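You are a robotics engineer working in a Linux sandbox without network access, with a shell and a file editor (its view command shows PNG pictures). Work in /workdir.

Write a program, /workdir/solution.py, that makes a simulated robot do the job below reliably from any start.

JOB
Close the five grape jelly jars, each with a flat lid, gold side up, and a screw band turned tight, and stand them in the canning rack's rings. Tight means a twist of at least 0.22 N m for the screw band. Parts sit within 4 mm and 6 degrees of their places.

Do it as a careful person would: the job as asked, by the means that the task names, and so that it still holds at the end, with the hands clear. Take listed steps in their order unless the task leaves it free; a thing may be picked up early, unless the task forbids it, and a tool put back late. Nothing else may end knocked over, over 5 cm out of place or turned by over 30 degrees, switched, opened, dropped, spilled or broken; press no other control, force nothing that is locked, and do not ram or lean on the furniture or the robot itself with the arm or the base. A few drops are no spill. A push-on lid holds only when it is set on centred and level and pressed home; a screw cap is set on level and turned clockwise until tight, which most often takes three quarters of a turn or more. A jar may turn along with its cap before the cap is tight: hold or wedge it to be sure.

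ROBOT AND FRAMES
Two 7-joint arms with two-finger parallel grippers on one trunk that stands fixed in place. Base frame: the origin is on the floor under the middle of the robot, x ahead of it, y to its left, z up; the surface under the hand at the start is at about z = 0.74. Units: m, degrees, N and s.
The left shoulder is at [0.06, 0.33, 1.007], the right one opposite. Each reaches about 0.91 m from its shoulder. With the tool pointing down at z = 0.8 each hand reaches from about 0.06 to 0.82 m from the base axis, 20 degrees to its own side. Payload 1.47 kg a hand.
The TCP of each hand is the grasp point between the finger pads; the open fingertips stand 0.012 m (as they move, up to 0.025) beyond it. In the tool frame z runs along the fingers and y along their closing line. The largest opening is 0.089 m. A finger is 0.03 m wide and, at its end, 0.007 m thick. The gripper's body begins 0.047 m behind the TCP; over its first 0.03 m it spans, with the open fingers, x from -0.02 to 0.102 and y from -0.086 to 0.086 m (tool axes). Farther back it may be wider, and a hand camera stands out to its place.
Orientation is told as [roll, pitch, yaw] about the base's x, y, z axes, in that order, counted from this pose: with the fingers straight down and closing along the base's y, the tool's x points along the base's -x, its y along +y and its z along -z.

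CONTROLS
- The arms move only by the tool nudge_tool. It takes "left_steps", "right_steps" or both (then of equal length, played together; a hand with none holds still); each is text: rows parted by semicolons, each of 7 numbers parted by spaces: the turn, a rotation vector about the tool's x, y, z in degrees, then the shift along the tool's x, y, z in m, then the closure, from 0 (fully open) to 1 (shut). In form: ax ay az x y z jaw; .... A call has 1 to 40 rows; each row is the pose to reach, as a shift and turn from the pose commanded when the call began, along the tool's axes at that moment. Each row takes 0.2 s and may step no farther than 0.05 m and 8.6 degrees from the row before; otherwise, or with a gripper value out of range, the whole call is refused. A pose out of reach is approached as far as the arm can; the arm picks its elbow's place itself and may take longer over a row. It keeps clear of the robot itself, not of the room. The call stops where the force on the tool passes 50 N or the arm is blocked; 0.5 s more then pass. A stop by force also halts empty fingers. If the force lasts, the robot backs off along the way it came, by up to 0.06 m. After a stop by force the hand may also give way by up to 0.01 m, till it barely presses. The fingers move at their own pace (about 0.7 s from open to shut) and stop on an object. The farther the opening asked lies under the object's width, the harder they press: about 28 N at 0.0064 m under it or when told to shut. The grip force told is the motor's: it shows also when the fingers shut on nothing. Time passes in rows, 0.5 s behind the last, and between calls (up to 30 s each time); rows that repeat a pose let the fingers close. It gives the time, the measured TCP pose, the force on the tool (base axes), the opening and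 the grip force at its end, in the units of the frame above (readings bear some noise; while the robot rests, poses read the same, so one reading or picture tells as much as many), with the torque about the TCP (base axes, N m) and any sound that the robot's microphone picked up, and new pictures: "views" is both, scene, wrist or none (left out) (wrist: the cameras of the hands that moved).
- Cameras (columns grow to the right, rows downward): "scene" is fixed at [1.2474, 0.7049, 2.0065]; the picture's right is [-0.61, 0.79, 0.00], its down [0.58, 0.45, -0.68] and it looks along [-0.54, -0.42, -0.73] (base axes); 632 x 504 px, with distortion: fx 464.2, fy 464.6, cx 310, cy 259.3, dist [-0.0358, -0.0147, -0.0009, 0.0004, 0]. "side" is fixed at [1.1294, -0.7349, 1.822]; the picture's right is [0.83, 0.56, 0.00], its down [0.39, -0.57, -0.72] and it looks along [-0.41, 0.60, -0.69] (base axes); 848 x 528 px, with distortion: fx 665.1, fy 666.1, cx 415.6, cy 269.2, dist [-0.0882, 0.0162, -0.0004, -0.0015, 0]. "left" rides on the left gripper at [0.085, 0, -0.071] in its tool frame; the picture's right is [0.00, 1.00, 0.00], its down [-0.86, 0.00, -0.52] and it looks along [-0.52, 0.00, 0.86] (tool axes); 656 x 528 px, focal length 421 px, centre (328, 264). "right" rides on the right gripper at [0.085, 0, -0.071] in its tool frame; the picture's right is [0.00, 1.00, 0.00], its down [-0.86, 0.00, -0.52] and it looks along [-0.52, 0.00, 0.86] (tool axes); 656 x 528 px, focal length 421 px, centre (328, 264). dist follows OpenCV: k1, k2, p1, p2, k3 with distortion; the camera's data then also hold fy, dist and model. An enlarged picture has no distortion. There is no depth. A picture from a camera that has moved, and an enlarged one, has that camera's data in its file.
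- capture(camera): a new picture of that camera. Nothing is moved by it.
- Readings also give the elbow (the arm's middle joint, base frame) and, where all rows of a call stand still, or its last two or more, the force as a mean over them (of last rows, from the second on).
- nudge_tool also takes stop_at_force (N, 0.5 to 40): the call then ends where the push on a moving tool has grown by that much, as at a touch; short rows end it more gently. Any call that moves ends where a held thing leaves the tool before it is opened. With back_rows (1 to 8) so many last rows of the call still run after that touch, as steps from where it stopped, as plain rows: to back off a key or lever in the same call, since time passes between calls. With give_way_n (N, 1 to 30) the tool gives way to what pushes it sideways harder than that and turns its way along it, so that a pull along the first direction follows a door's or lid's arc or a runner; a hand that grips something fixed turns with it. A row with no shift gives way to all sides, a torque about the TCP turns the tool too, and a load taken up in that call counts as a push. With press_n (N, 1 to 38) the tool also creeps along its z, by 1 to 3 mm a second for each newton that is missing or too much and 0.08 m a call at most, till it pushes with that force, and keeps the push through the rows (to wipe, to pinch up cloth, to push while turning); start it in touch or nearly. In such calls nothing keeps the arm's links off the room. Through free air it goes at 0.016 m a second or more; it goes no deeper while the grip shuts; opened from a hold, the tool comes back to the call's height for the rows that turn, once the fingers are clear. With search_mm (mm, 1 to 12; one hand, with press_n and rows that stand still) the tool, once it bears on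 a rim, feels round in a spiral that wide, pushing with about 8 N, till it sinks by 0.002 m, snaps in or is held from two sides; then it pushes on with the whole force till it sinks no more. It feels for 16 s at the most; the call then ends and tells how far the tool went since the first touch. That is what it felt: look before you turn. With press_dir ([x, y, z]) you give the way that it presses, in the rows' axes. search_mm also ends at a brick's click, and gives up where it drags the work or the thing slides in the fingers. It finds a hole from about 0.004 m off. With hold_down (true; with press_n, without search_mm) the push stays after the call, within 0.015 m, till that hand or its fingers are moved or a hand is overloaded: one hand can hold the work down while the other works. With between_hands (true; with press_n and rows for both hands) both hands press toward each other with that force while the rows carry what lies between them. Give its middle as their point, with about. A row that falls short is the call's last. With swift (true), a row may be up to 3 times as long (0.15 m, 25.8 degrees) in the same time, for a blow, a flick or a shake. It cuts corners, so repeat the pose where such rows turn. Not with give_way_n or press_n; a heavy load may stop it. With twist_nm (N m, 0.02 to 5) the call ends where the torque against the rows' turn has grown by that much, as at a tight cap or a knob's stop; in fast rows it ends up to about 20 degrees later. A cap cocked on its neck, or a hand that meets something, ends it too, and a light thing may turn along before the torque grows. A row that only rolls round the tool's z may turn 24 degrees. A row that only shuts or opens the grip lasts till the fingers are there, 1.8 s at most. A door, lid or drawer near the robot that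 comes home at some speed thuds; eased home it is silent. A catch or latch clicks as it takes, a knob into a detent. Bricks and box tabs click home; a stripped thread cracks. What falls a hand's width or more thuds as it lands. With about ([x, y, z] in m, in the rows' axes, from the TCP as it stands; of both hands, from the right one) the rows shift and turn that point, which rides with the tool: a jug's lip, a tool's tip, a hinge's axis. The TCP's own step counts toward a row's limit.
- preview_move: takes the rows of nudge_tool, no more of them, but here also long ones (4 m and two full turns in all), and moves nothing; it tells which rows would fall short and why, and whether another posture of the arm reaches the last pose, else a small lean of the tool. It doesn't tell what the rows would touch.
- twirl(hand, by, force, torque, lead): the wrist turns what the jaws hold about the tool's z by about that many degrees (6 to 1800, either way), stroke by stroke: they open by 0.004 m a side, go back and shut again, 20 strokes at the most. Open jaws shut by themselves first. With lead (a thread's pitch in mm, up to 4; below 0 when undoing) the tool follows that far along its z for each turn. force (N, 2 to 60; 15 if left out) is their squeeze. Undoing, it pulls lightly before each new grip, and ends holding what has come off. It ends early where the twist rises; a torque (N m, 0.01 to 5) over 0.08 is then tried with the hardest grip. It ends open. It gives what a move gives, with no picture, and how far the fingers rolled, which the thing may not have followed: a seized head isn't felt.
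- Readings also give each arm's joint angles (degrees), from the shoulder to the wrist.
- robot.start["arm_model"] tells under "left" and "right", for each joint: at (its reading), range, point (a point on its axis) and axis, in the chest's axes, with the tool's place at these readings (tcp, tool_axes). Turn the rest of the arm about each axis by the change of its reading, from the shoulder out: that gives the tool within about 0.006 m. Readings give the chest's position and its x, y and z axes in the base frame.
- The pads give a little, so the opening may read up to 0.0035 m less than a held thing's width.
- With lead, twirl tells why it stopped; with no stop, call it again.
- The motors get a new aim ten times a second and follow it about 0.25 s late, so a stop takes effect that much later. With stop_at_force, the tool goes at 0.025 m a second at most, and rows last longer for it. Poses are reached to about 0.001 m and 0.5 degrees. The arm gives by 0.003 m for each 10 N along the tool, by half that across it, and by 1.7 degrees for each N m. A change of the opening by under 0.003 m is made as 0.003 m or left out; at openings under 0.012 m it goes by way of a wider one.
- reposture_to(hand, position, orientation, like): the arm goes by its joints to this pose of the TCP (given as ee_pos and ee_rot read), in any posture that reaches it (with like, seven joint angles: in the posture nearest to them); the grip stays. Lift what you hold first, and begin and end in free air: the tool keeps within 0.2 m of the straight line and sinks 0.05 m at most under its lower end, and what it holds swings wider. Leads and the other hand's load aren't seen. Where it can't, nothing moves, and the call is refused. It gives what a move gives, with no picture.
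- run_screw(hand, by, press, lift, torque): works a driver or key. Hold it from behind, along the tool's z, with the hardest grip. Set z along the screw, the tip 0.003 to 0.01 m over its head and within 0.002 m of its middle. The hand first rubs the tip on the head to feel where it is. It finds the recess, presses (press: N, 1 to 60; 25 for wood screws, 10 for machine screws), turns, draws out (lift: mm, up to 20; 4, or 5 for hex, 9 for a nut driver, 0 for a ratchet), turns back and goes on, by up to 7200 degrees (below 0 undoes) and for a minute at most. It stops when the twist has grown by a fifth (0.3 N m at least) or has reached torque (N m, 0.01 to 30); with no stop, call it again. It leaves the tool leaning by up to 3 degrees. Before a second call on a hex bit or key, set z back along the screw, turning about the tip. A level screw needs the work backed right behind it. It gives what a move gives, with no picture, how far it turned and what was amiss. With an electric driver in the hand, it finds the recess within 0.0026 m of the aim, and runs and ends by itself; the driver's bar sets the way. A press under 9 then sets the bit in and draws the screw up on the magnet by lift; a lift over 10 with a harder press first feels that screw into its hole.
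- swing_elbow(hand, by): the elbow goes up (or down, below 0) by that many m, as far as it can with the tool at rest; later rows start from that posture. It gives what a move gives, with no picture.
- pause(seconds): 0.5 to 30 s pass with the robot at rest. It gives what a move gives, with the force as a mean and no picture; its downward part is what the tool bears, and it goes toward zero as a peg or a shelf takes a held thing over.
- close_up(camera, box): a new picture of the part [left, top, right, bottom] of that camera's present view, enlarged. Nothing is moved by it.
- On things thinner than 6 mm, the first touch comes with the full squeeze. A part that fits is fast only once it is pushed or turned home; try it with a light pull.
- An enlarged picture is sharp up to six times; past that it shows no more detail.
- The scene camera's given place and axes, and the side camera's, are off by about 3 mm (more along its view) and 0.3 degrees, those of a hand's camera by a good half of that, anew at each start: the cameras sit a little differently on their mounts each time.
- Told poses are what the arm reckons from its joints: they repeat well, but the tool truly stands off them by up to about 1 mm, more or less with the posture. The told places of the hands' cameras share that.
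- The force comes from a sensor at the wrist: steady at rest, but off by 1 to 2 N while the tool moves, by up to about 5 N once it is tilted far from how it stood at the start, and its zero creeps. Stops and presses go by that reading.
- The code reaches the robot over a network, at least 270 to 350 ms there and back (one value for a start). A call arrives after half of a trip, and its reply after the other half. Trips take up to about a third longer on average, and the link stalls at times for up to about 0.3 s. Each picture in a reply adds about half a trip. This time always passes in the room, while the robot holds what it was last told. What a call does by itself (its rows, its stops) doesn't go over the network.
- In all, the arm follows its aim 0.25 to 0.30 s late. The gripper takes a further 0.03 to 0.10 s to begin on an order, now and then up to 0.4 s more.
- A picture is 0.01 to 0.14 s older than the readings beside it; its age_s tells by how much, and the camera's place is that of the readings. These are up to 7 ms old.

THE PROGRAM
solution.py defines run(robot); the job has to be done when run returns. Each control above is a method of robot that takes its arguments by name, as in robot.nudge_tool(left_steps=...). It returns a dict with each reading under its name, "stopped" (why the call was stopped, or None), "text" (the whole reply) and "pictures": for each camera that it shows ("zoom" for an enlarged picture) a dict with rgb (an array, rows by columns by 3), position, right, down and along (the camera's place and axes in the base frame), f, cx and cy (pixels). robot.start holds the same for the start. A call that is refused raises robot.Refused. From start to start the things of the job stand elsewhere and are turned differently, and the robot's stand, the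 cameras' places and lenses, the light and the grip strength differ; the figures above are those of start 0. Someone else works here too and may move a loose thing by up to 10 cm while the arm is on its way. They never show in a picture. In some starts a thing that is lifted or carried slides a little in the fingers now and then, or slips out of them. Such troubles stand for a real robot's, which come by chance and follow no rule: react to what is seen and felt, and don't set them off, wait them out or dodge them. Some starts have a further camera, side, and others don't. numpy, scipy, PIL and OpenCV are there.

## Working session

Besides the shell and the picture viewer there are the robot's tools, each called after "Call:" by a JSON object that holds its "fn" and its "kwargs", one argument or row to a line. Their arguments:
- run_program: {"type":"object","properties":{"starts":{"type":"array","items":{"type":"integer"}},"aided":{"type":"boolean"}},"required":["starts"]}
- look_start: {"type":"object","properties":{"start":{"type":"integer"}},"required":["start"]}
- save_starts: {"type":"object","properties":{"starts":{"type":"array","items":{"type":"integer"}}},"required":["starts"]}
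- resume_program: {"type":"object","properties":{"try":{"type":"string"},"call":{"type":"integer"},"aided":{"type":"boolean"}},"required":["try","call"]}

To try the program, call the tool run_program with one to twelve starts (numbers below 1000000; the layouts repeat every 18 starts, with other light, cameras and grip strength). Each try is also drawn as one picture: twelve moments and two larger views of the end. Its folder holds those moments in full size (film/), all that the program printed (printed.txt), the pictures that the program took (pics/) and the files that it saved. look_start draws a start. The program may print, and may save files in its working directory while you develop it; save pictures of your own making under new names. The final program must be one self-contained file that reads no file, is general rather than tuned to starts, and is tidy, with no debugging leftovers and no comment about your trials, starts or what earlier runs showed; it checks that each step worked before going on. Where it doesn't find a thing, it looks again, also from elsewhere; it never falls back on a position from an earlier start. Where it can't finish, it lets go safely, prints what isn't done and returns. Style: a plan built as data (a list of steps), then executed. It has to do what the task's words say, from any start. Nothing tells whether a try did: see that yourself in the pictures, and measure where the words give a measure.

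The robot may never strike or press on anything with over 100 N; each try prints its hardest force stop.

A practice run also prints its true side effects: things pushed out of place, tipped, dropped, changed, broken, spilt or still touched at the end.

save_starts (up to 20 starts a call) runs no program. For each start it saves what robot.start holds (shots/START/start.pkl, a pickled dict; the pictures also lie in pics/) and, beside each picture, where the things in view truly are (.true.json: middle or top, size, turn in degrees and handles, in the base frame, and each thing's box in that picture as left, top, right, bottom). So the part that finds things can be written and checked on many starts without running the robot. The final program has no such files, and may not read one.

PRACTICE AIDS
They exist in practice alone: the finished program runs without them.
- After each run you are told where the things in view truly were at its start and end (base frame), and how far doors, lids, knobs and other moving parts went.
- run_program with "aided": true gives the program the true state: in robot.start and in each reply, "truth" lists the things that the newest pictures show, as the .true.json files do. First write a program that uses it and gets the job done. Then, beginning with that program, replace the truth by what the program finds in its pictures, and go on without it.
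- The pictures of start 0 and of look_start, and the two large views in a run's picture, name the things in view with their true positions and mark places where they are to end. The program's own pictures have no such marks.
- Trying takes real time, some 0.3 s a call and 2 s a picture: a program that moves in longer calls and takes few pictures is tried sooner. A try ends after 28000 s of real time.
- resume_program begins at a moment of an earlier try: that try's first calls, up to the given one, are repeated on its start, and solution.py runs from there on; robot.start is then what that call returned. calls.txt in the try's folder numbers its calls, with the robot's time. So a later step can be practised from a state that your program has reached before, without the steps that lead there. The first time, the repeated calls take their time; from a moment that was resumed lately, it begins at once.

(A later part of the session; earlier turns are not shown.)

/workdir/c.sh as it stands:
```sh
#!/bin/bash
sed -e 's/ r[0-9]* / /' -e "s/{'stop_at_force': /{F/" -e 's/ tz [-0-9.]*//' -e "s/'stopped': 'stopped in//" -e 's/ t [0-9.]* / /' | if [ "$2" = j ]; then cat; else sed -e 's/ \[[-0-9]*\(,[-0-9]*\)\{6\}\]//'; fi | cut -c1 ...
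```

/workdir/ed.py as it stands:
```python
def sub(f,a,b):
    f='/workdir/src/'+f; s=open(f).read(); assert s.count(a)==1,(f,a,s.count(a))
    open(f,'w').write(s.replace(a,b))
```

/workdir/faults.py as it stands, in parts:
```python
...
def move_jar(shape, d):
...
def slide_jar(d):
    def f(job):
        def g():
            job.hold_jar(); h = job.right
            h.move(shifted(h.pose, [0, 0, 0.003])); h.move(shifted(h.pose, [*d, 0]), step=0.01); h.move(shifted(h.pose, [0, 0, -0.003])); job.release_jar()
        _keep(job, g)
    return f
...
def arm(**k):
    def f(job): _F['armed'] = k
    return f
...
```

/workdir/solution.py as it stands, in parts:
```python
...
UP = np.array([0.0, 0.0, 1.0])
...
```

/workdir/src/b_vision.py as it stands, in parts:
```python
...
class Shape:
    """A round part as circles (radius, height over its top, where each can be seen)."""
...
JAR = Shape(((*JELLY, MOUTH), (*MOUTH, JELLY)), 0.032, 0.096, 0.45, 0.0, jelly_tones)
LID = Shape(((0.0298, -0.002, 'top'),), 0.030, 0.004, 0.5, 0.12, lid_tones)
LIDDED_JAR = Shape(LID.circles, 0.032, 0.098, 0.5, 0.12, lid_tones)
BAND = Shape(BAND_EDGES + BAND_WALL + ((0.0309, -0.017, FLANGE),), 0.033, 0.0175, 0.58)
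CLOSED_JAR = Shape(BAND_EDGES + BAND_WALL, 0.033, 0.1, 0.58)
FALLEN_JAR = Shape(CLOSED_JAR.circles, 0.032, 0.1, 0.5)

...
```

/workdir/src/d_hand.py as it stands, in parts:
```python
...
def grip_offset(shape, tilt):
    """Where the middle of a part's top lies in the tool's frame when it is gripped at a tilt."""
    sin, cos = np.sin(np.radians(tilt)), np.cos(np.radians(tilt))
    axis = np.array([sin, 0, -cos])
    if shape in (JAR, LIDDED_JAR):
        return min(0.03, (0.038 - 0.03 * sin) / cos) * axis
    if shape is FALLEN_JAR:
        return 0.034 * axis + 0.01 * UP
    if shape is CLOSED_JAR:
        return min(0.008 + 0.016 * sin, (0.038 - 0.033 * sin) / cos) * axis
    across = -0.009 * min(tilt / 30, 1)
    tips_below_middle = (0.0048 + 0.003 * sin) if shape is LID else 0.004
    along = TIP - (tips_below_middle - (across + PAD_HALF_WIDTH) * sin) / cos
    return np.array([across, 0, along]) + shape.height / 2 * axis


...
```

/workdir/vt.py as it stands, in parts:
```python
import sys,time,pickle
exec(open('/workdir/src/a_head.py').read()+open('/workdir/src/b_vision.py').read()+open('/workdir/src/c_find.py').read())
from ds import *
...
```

```bash
cd /workdir && grep -v -E "repos|rack " runs/026_start29/log.txt | sed -n 1,175p | grep -v -E "^[0-9]+ nudge r|nudge . 1  t .* 0.[01] \[" | awk '/fit .*(lid|jar)/{next} {print}' | ./c.sh 175 j | head -120
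```

```text
3 nudge l 10 {F3.2} [0.5615,0.1077,0.8786] [0.2,0.0,148.9] [0.1,0.4,-0.2] w 0.0648 0.1 [6,21,20,106,-8,54,-2] { row 4 (left hand): the force on the tool changed by as much as 
TRUTH slipped [(' jar', [0.496, 0.046, 0.771], 89), (' lid', [0.46, 0.015, 0.772], 89)]
== RECOVER call 4 stage 5
6 nudge l 7  [0.5615,0.1077,0.9697] [0.2,0.0,148.9] [0.3,0.1,-0.2] w 0.0791 0.1 [6,16,20,97,-6,68,-3] 
15 nudge l 11  [0.535,0.1103,0.9106] [0.3,9.6,155.4] [0.2,0.2,-0.2] w 0.0888 0.1 [2,8,23,120,-4,43,3] 
   fit 16 band [0.5464 0.121  0.835 ] tilt 15.3 score 0.12 moved [  9.9  10.6 -11.5] ERR [-101.1  -63.3   -9.2] 0
17 nudge l 12  [0.3409,-0.0092,0.9222] [-39.6,29.1,123.5] [-0.2,0.2,-0.2] w 0.0888 0.0 [8,-16,56,145,-55,38,63] 
   fit 18 band [0.4574 0.0126 0.772 ] tilt 88.8 score 0.75 moved [ 1.  -7.4 -4. ] ERR [-0.3  0.3 -0.2] 89
   fit 18 band [0.4506 0.0087 0.7938] tilt 79.4 score 0.35 moved [-10.2 -14.6  -5.5] ERR [-7.1 -3.8 20.2] 89
   fit 18 band [0.45   0.0092 0.7842] tilt 90.7 score 0.44 moved [ -7.4 -13.2 -11.8] ERR [-7.6 -3.2 12.3] 89
   fit 18 band [0.4766 0.0326 0.8143] tilt 53.3 score 0.2 moved [14.8  7.  -4.9] ERR [18.  18.9 37.3] 89
   fit 18 band [0.4574 0.0126 0.7719] tilt 88.8 score 0.76 moved [ 0.  0. -0.] ERR [-0.3  0.3 -0.2] 89
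19 nudge l 5  [0.3406,-0.0097,0.9699] [-39.6,29.1,123.5] [0.0,0.1,-0.5] w 0.0888 0.0 [15,-22,49,144,-44,40,50] 
21 nudge l 16  [0.4783,0.031,0.8407] [-0.8,39.1,-138.4] [0.2,0.4,-0.2] w 0.078 0.1 [2,34,55,114,-70,76,135] 
22 nudge l 14 {F6} [0.4778,0.0305,0.7785] [-1.2,38.7,-138.6] [0.2,0.6,-0.4] w 0.078 0.0 [6,41,50,114,-76,74,140] 
23 nudge l 1  [0.4777,0.0305,0.779] [-1.1,38.7,-138.6] [0.0,0.8,0.0] w 0.064 27.5 [6,41,50,114,-76,74,140] 
24 nudge l 12  [0.4786,0.0312,0.7935] [-1.1,38.5,-138.6] [0.3,0.4,-4.5] w 0.064 27.6 [5,39,51,114,-75,74,139] 
25 nudge l 22 {F3.2} [0.5394,0.1177,0.8434] [0.3,-49.9,-115.0] [-0.3,0.0,-3.7] w 0.064 27.4 [-52,70,75,105,-20,60,90] 
26 nudge l 5 {F5} [0.5398,0.1182,0.8251] [-0.4,-50.0,-114.5] [0.0,0.2,-3.6] w 0.064 27.5 [-51,71,73,105,-20,59,89] 
27 nudge l 40 {F3.0} [0.539,0.1176,0.8156] [-0.4,-50.0,-114.5] [0.1,0.2,-2.8] w 0.064 27.4 [-51,73,73,105,-22,59,89] { row 9 (left hand): the force on the tool changed by as m
29 nudge l 5  [0.5395,0.118,0.896] [-0.4,-50.0,-114.5] [-0.3,0.1,0.4] w 0.078 0.0 [-53,67,80,104,-18,64,93] 
   recovered stage 5 Fit(top=array([0.5365, 0.111 , 0.836 ]), axis=array([0., 0., 1.]), score=0.0)
TRUTH restored [(' jar', [0.531, 0.102, 0.788], 0), (' lid', [0.531, 0.102, 0.836], 0)]
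31 nudge l 1  [0.5394,0.1181,0.8959] [-0.4,-50.0,-114.5] [0.0,0.2,0.2] w 0.0 21.3 [-53,67,80,104,-18,64,93] 
32 nudge l 22  [0.521,0.0476,0.8476] [0.1,0.0,169.9] [0.0,0.3,-0.1] w 0.0 21.4 [-29,56,78,105,-59,72,58] 
33 nudge l 16  [0.5364,0.1319,0.8484] [0.1,0.0,169.9] [0.1,0.3,0.0] w 0.0 22.1 [-43,55,81,111,-59,71,50] 
34 nudge l 5  [0.5369,0.1322,0.9285] [0.1,0.1,169.9] [0.0,0.3,-0.3] w 0.0 22.0 [-45,50,89,106,-52,79,47] 
TRUTH pushed 80 [(' jar', [0.503, 0.182, 0.771], 88), (' lid', [0.506, 0.23, 0.773], 88)]
== RECOVER call 35 stage 5
37 nudge l 5  [0.5362,0.1321,0.9701] [0.1,0.0,169.9] [0.3,0.4,-0.4] w 0.014 0.1 [-45,49,93,102,-49,84,46] 
46 nudge l 11  [0.5353,0.1115,0.91] [0.1,9.4,155.4] [-0.1,0.5,-0.2] w 0.0888 0.1 [2,8,23,120,-5,43,3] 
   fit 47 band [0.5472 0.1225 0.8635] tilt 27.2 score 0.12 moved [10.7 11.5 17. ] ERR [-99.6 -60.3  19.9] 0
48 nudge l 9  [0.4735,0.0359,0.9435] [-29.9,4.4,147.0] [0.1,0.8,-0.4] w 0.0888 0.0 [22,12,28,110,-38,69,35] 
   fit 49 band [0.5022 0.1368 0.7653] tilt 95.4 score 0.29 moved [ -3.9  17.7 -10.7] ERR [ -3.7 -79.8  -6.9] 88
   fit 49 band [0.5027 0.1382 0.7876] tilt 59.8 score 0.27 moved [ -2.9  13.7 -11.7] ERR [ -1.8 -79.6  10.3] 88
   fit 49 band [0.5059 0.1207 0.7869] tilt 97.6 score 0.23 moved [-1.1  3.9 -9.1] ERR [  0.3 -95.9  15. ] 88
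   fit 49 band [0.5028 0.1419 0.8202] tilt 68.5 score 0.25 moved [-3.6 19.7  0.9] ERR [ -5.  -75.4  44. ] 88
   fit 49 band [0.5001 0.1456 0.7547] tilt 92.0 score 0.31 moved [ -2.1   8.8 -10.6] ERR [ -6.  -70.9 -18. ] 88
50 nudge l 19  [0.4616,0.3555,0.9057] [25.0,55.2,137.9] [-0.6,0.3,0.3] w 0.0888 0.0 [64,-50,-91,142,12,45,-88] 
   fit 51 band [0.5053 0.2333 0.774 ] tilt 88.0 score 0.7 moved [ 9.8 10.8 -2. ] ERR [-1.2 -0.1  0.7] 88
   fit 51 band [0.5012 0.2358 0.7961] tilt 67.3 score 0.29 moved [ 5.2 18.7 -3.2] ERR [-5.8  3.  19.8] 88
   fit 51 band [0.5026 0.238  0.785 ] tilt 92.9 score 0.36 moved [  6.4  17.8 -11. ] ERR [-3.3  4.5 12.4] 88
   fit 51 band [0.4998 0.1975 0.8141] tilt 76.4 score 0.2 moved [  2.9 -17.3  -5.2] ERR [ -3.2 -35.3  39.1] 88
   fit 51 band [0.5053 0.2331 0.7736] tilt 87.9 score 0.7 moved [-0.  -0.2 -0.4] ERR [-1.2 -0.4  0.3] 88
52 nudge l 6  [0.4623,0.3558,0.9694] [24.9,55.2,137.8] [-0.5,0.2,0.2] w 0.0888 0.1 [58,-48,-80,139,15,52,-82] 
54 nudge l 24  [0.5047,0.2055,0.8432] [1.5,37.6,87.9] [-0.3,0.1,0.2] w 0.0775 0.0 [36,16,-37,127,57,61,-131] 
55 nudge l 14 {F6} [0.5037,0.2051,0.7809] [0.8,38.0,87.4] [-0.4,0.3,0.1] w 0.0775 0.0 [35,26,-35,126,67,60,-141] 
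56 nudge l 1  [0.5036,0.2054,0.7813] [0.9,37.9,87.5] [-1.9,0.3,4.4] w 0.0648 27.5 [35,26,-35,126,66,60,-141] 
57 nudge l 12  [0.5033,0.2052,0.7955] [0.8,38.1,87.5] [-0.5,0.3,-3.9] w 0.0648 27.6 [35,23,-36,127,65,60,-139] 
58 nudge l 20 {F3.2} [0.5378,0.1017,0.8427] [0.1,-49.7,94.9] [0.3,0.9,-4.3] w 0.0648 27.4 [70,58,-47,75,-1,90,-56] 
59 nudge l 5 {F5} [0.5371,0.1034,0.8244] [-0.5,-50.1,95.9] [0.3,1.0,-4.1] w 0.0648 27.9 [70,61,-48,75,1,89,-56] 
60 nudge l 40 {F3.0} [0.5372,0.1026,0.8126] [-0.4,-50.1,95.9] [0.5,0.8,-3.3] w 0.0648 28.0 [70,62,-47,75,1,88,-55] { row 11 (left hand): the force on the tool changed by as mu
62 nudge l 5  [0.537,0.1027,0.893] [-0.4,-50.0,95.8] [0.2,0.8,-0.2] w 0.0783 0.1 [70,55,-48,73,-3,95,-58] 
   recovered stage 5 Fit(top=array([0.5365, 0.111 , 0.836 ]), axis=array([0., 0., 1.]), score=0.0)
TRUTH restored [(' jar', [0.538, 0.115, 0.788], 0), (' lid', [0.537, 0.115, 0.836], 0)]
64 nudge l 1  [0.537,0.1027,0.8926] [-0.4,-50.0,95.8] [0.1,1.0,-0.3] w 0.0 22.9 [70,55,-48,73,-3,95,-58] 
65 nudge l 25  [0.5193,0.1668,0.8484] [-0.3,-0.1,-160.2] [-0.2,0.5,0.0] w 0.0 22.5 [86,36,-73,120,42,57,10] 
66 nudge l 16  [0.5484,0.0866,0.8483] [-0.2,0.0,-160.2] [-0.3,0.5,0.1] w 0.0 22.7 [80,43,-65,105,44,62,18] 
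67 nudge l 5  [0.5474,0.0867,0.9279] [-0.2,0.1,-159.8] [-0.2,0.5,0.0] w 0.0 22.5 [84,38,-72,101,38,71,22] 
TRUTH pushed -70 [(' jar', [0.558, 0.04, 0.772], 89), (' lid', [0.57, -0.006, 0.773], 89)]
== RECOVER call 68 stage 5
70 nudge l 5  [0.5483,0.0869,0.9703] [-0.1,0.1,-159.8] [-0.3,0.5,-0.1] w 0.014 0.0 [85,36,-75,96,35,76,23] 
79 nudge l 11  [0.5346,0.1117,0.9101] [0.1,9.5,155.1] [-0.4,0.3,0.1] w 0.0888 0.1 [2,8,23,121,-4,42,3] 
   fit 80 band [0.5478 0.1203 0.8314] tilt 0.5 score 0.11 moved [ 11.3   9.3 -15.1] ERR [-101.1  -65.8  -13.1] 0
81 nudge l 9  [0.552,-0.0839,0.9505] [-23.4,-1.9,141.8] [0.0,0.6,-0.2] w 0.0888 0.1 [37,44,21,60,-36,88,19] 
   fit 82 band [ 0.5704 -0.01    0.7735] tilt 88.6 score 0.71 moved [ 4.2 -4.  -2.5] ERR [-0.8 -0.8  0.3] 89
   fit 82 band [ 0.5722 -0.0176  0.7937] tilt 80.7 score 0.37 moved [  7.3 -17.   -5.5] ERR [ 0.9 -8.5 19.4] 89
   fit 82 band [ 0.5726 -0.0155  0.7826] tilt 90.3 score 0.51 moved [  7.8 -12.2 -13.4] ERR [ 1.3 -6.3  9.6] 89
   fit 82 band [0.5626 0.0208 0.816 ] tilt 67.8 score 0.2 moved [-1.  18.8 -3.3] ERR [-5.4 29.6 39.8] 89
   fit 82 band [ 0.5703 -0.0099  0.7734] tilt 88.6 score 0.71 moved [-0.   0.1 -0.1] ERR [-0.9 -0.7  0.2] 89
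83 nudge l 3  [0.5521,-0.0834,0.9703] [-23.4,-1.9,141.8] [-0.1,0.5,-0.3] w 0.0888 0.0 [37,44,21,57,-36,90,18] 
85 nudge l 23  [0.5323,0.0076,0.8591] [-26.2,-35.3,121.5] [0.3,0.9,-0.2] w 0.0775 0.0 [40,50,13,67,-40,97,-8] 
86 nudge l 18 {F6} [0.5606,0.0161,0.7795] [-26.1,-35.3,121.5] [0.1,0.8,-0.1] w 0.0775 0.0 [39,59,11,63,-42,91,-8] 
87 nudge l 1  [0.5605,0.0158,0.7803] [-26.4,-35.7,121.6] [0.2,0.8,-0.2] w 0.0645 27.3 [39,60,11,62,-42,91,-8] 
88 nudge l 12  [0.5604,0.0165,0.7956] [-26.3,-35.5,121.6] [0.0,0.8,-4.3] w 0.0645 28.0 [39,58,11,63,-42,92,-9] 
89 nudge l 24 {F3.2} [0.5302,0.1164,0.8423] [-0.6,49.7,135.0] [-0.6,0.2,-3.9] w 0.0645 27.2 [-41,32,57,150,-10,-29,-33] 
90 nudge l 5 {F5} [0.5306,0.1162,0.8244] [-0.1,49.9,135.3] [-0.7,0.3,-3.8] w 0.0645 27.8 [-38,36,53,149,-10,-32,-35] 
91 nudge l 40 {F3.0} [0.5313,0.1166,0.8165] [-0.1,50.0,135.3] [-0.6,0.3,-3.2] w 0.0645 27.6 [-36,37,52,148,-10,-33,-36] { row 8 (left hand): the force on the tool changed by a
93 nudge l 5  [0.5308,0.1168,0.8963] [-0.2,49.9,135.3] [-0.5,0.2,0.0] w 0.0788 0.1 [-58,25,73,150,-16,-20,-23] 
   recovered stage 5 Fit(top=array([0.5365, 0.111 , 0.836 ]), axis=array([0., 0., 1.]), score=0.0)
TRUTH restored [(' jar', [0.552, 0.098, 0.788], 0), (' lid', [0.551, 0.098, 0.836], 0)]
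95 nudge l 1  [0.5309,0.1166,0.8961] [-0.1,49.9,135.3] [-0.6,0.1,0.0] w 0.0 21.1 [-58,25,73,150,-16,-20,-23] 
96 nudge l 16  [0.5,0.0786,0.8477] [0.1,-0.1,110.3] [-0.1,0.6,0.2] w 0.0 21.1 [-26,30,61,116,-33,53,-17] 
97 nudge l 16  [0.5813,0.1081,0.8488] [0.1,0.0,109.8] [-0.2,0.3,0.1] w 0.0 21.1 [-21,39,54,101,-36,59,-24] 
98 nudge l 5  [0.5807,0.1084,0.9288] [-0.1,0.1,109.8] [-0.4,0.3,-0.2] w 0.0 20.7 [-24,33,59,96,-30,68,-28] 
TRUTH pushed 20 [(' jar', [0.591, 0.122, 0.791], 54), (' lid', [0.626, 0.138, 0.819], 54)]
== RECOVER call 99 stage 5
101 nudge l 5  [0.5805,0.1083,0.97] [0.0,0.1,109.8] [-0.1,0.2,0.0] w 0.014 0.0 [-24,31,60,92,-28,74,-30] 
112 nudge l 11  [0.5365,0.1103,0.9111] [-0.1,10.2,155.3] [-0.3,0.2,0.1] w 0.0883 0.0 [3,8,23,121,-5,42,4] 
   fit 113 band [0.5398 0.1215 0.8526] tilt 23.2 score 0.11 moved [ 3.3 10.5  6.1] ERR [-80.9 -12.1  28.8] 54
114 nudge l 19  [0.4068,0.0346,0.9032] [-11.3,59.5,-169.6] [-0.2,0.4,0.0] w 0.0883 0.0 [15,10,51,135,-76,72,132] 
   fit 115 band [0.5405 0.1056 0.7696] tilt 111.1 score 0.15 moved [ 8.5 12.4 -6.4] ERR [-75.5 -26.7 -43.3] 54
   fit 115 band [0.5471 0.1035 0.788 ] tilt 68.3 score 0.21 moved [ 10.2   7.7 -11.3] ERR [-68.8 -29.1 -31.2] 54
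   fit 115 band [0.5485 0.0943 0.803 ] tilt 93.9 score 0.18 moved [18.7  1.4  7. ] ERR [-67.  -37.7 -12.4] 54
   fit 115 band [0.5407 0.0959 0.8003] tilt 70.9 score 0.18 moved [  6.1   0.4 -19. ] ERR [-76.8 -34.2 -18.5] 54
   fit 115 band [0.5561 0.1094 0.7847] tilt 60.1 score 0.23 moved [ 9.1  6.  -3.3] ERR [-59.8 -24.4 -35.5] 54
116 nudge l 19  [0.672,0.209,0.9483] [25.0,-0.8,167.3] [-0.3,0.1,0.2] w 0.0883 0.0 [-7,36,14,73,17,77,-13] 
   fit 117 band [0.6082 0.133  0.7899] tilt 88.6 score 0.18 moved [-15.1  -9.8  13.9] ERR [-20.4  -9.4 -26.3] 54
   fit 117 band [0.6277 0.1387 0.8192] tilt 55.2 score 0.49 moved [ 9.1 -1.5 20. ] ERR [-1.5 -0.6 -1.6] 54
   fit 117 band [0.6078 0.1305 0.8028] tilt 92.4 score 0.32 moved [-13.5 -12.    6.8] ERR [-22.1 -10.4 -12.9] 54
   fit 117 band [0.6286 0.1391 0.8202] tilt 54.7 score 0.54 moved [12.2 -0.8  1. ] ERR [-0.7  0.3 -0.7] 54
   fit 117 band [0.6285 0.139  0.8201] tilt 54.5 score 0.54 moved [-0.1 -0.1 -0.1] ERR [-0.8  0.2 -0.8] 54
118 nudge l 4  [0.672,0.2091,0.9701] [24.9,-0.7,167.3] [-0.4,0.2,0.3] w 0.0883 0.0 [-7,36,14,70,17,80,-12] 
120 nudge l 13  [0.6082,0.1203,0.8837] [-6.2,-4.6,-151.1] [-0.2,0.3,0.3] w 0.0775 0.1 [14,34,10,84,-6,71,53] 
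121 nudge l 16 {F6} [0.6047,0.1275,0.8106] [-6.1,-4.2,-151.1] [0.1,0.3,0.4] w 0.0775 0.0 [14,37,9,90,-7,60,54] 
122 nudge l 1  [0.6047,0.1273,0.8108] [-6.1,-4.2,-151.4] [0.1,0.2,0.3] w 0.0645 27.7 [14,37,9,90,-7,60,53] 
123 nudge l 12  [0.6044,0.1274,0.825] [-6.1,-4.1,-151.4] [0.0,0.3,-3.8] w 0.0645 27.3 [14,36,9,90,-7,62,53] 
124 nudge l 21 {F3.2} [0.5301,0.1142,0.8439] [0.0,50.0,155.4] [-0.2,0.3,-3.8] w 0.0645 27.7 [-2,12,25,132,-172,13,167] 
125 nudge l 5 {F5} [0.5288,0.1146,0.825] [-0.1,50.1,155.3] [-0.4,0.0,-3.9] w 0.0645 28.0 [-11,16,34,133,-168,17,160] 
126 nudge l 40 {F3.0} [0.5287,0.1145,0.8118] [-0.2,50.1,155.3] [-0.7,0.1,-3.0] w 0.0645 27.8 [-27,23,48,134,-162,21,146] { row 11 (left hand): the force on the tool changed by
127 nudge l 1  [0.5291,0.1143,0.812] [-0.1,50.1,155.3] [-0.4,-0.2,0.1] w 0.0783 0.2 [-27,23,48,134,-162,21,146] 
128 nudge l 5  [0.5291,0.1144,0.8917] [-0.1,50.1,155.3] [-0.6,0.1,-0.1] w 0.0783 0.1 [-44,11,65,132,-154,8,143] 
   recovered stage 5 Fit(top=array([0.5365, 0.111 , 0.836 ]), axis=array([0., 0., 1.]), score=0.0)
TRUTH restored [(' jar', [0.536, 0.111, 0.788], 0), (' lid', [0.536, 0.111, 0.836], 0)]
130 nudge l 1  [0.5289,0.1144,0.8916] [-0.1,50.1,155.3] [-0.5,0.0,0.1] w 0.0 22.4 [-44,11,65,132,-154,8,143] 
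131 nudge l 19  [0.5673,0.065,0.8484] [-0.2,0.0,-145.1] [0.0,0.1,0.3] w 0.0 22.2 [-10,36,46,100,-30,58,81] 
132 nudge l 16  [0.5188,0.1362,0.8473] [0.2,-0.2,-145.1] [0.1,0.2,0.2] w 0.0 23.1 [-25,22,50,119,-22,48,73] {'heard': 'crash, thud'}
133 nudge l 5  [0.5187,0.1365,0.9279] [0.2,-0.1,-145.1] [0.0,0.2,0.1] w 0.0 21.8 [-31,13,58,114,-13,59,67] 
TRUTH pushed 125 [(' jar', [9.439, 11.577, -59.991], 80), (' lid', [0.476, 0.206, 0.004], 180)]
== RECOVER call 134 stage 5
```

```bash
cd /workdir && cat > /tmp/p3.py <<'EOF'
from ed import sub
sub('b_vision.py', 'FALLEN_JAR = Shape(CLOSED_JAR.circles, 0.032, 0.1, 0.5)', 'FALLEN_JAR = Shape(CLOSED_JAR.circles, 0.032, 0.1, 0.45)')
sub('d_hand.py', 'return 0.034 * axis + 0.01 * UP', 'return 0.041 * axis + [0, 0, 0.012]')
EOF
PYTHONPATH=/workdir python3 /tmp/p3.py && cat > f2.py <<'EOF'
_v = lambda x, y: np.array([x, y, 0.0])
_d = lambda a, b: {(1,'stand'): arm(loosen=CLOSED_JAR, share=a), (2,'stand'): arm(loosen=CLOSED_JAR, share=b)}
FAULTS = {
 0: _d(0.15, 0.3),
 1: _d(0.45, 0.6),
 2: {(1,'lay'): move_jar(JAR, (0.0, 0.06)), (2,'set'): move_jar(LIDDED_JAR, (0.005, 0.07))},
 3: {(1,'tighten'): slide_jar((0.0, 0.05)), (2,'stand'): move_jar(CLOSED_JAR, (0.01, 0.06))},
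 5: {(1,'lay'): arm(miss=LID, by=_v(0.0,-0.08)), (1,'set'): arm(miss=BAND, by=_v(0.0,-0.08)), (2,'bring'): arm(loosen=JAR, share=0.7)},
 6: {(1,'set'): arm(slide=BAND, by=[0.006,0,0], turn=10), (1,'stand'): arm(loosen=CLOSED_JAR, share=0.25), (2,'stand'): arm(loosen=CLOSED_JAR, share=0.2)},
 8: _d(0.35, 0.9),
 9: {(1,'stand'): arm(loosen=CLOSED_JAR, share=0.75), (2,'stand'): arm(slide=CLOSED_JAR, by=[0.005,0,-0.004], turn=10)},
 10: {(1,'lay'): arm(miss=LID, by=_v(0.006,0.003)), (2,'set'): arm(miss=BAND, by=_v(0.003,0.002), blind=1)},
 13: _d(0.2, 0.5),
 14: _d(0.55, 0.8),
 16: {(1,'lay'): arm(miss=LID, by=_v(0.0,0.014)), (2,'lay'): arm(loosen=LID, share=0.8)},
}
EOF
./build.sh dev; cat faults.py f2.py >> solution.py; python3 -m py_compile solution.py
```

```text
1562 final.py
```

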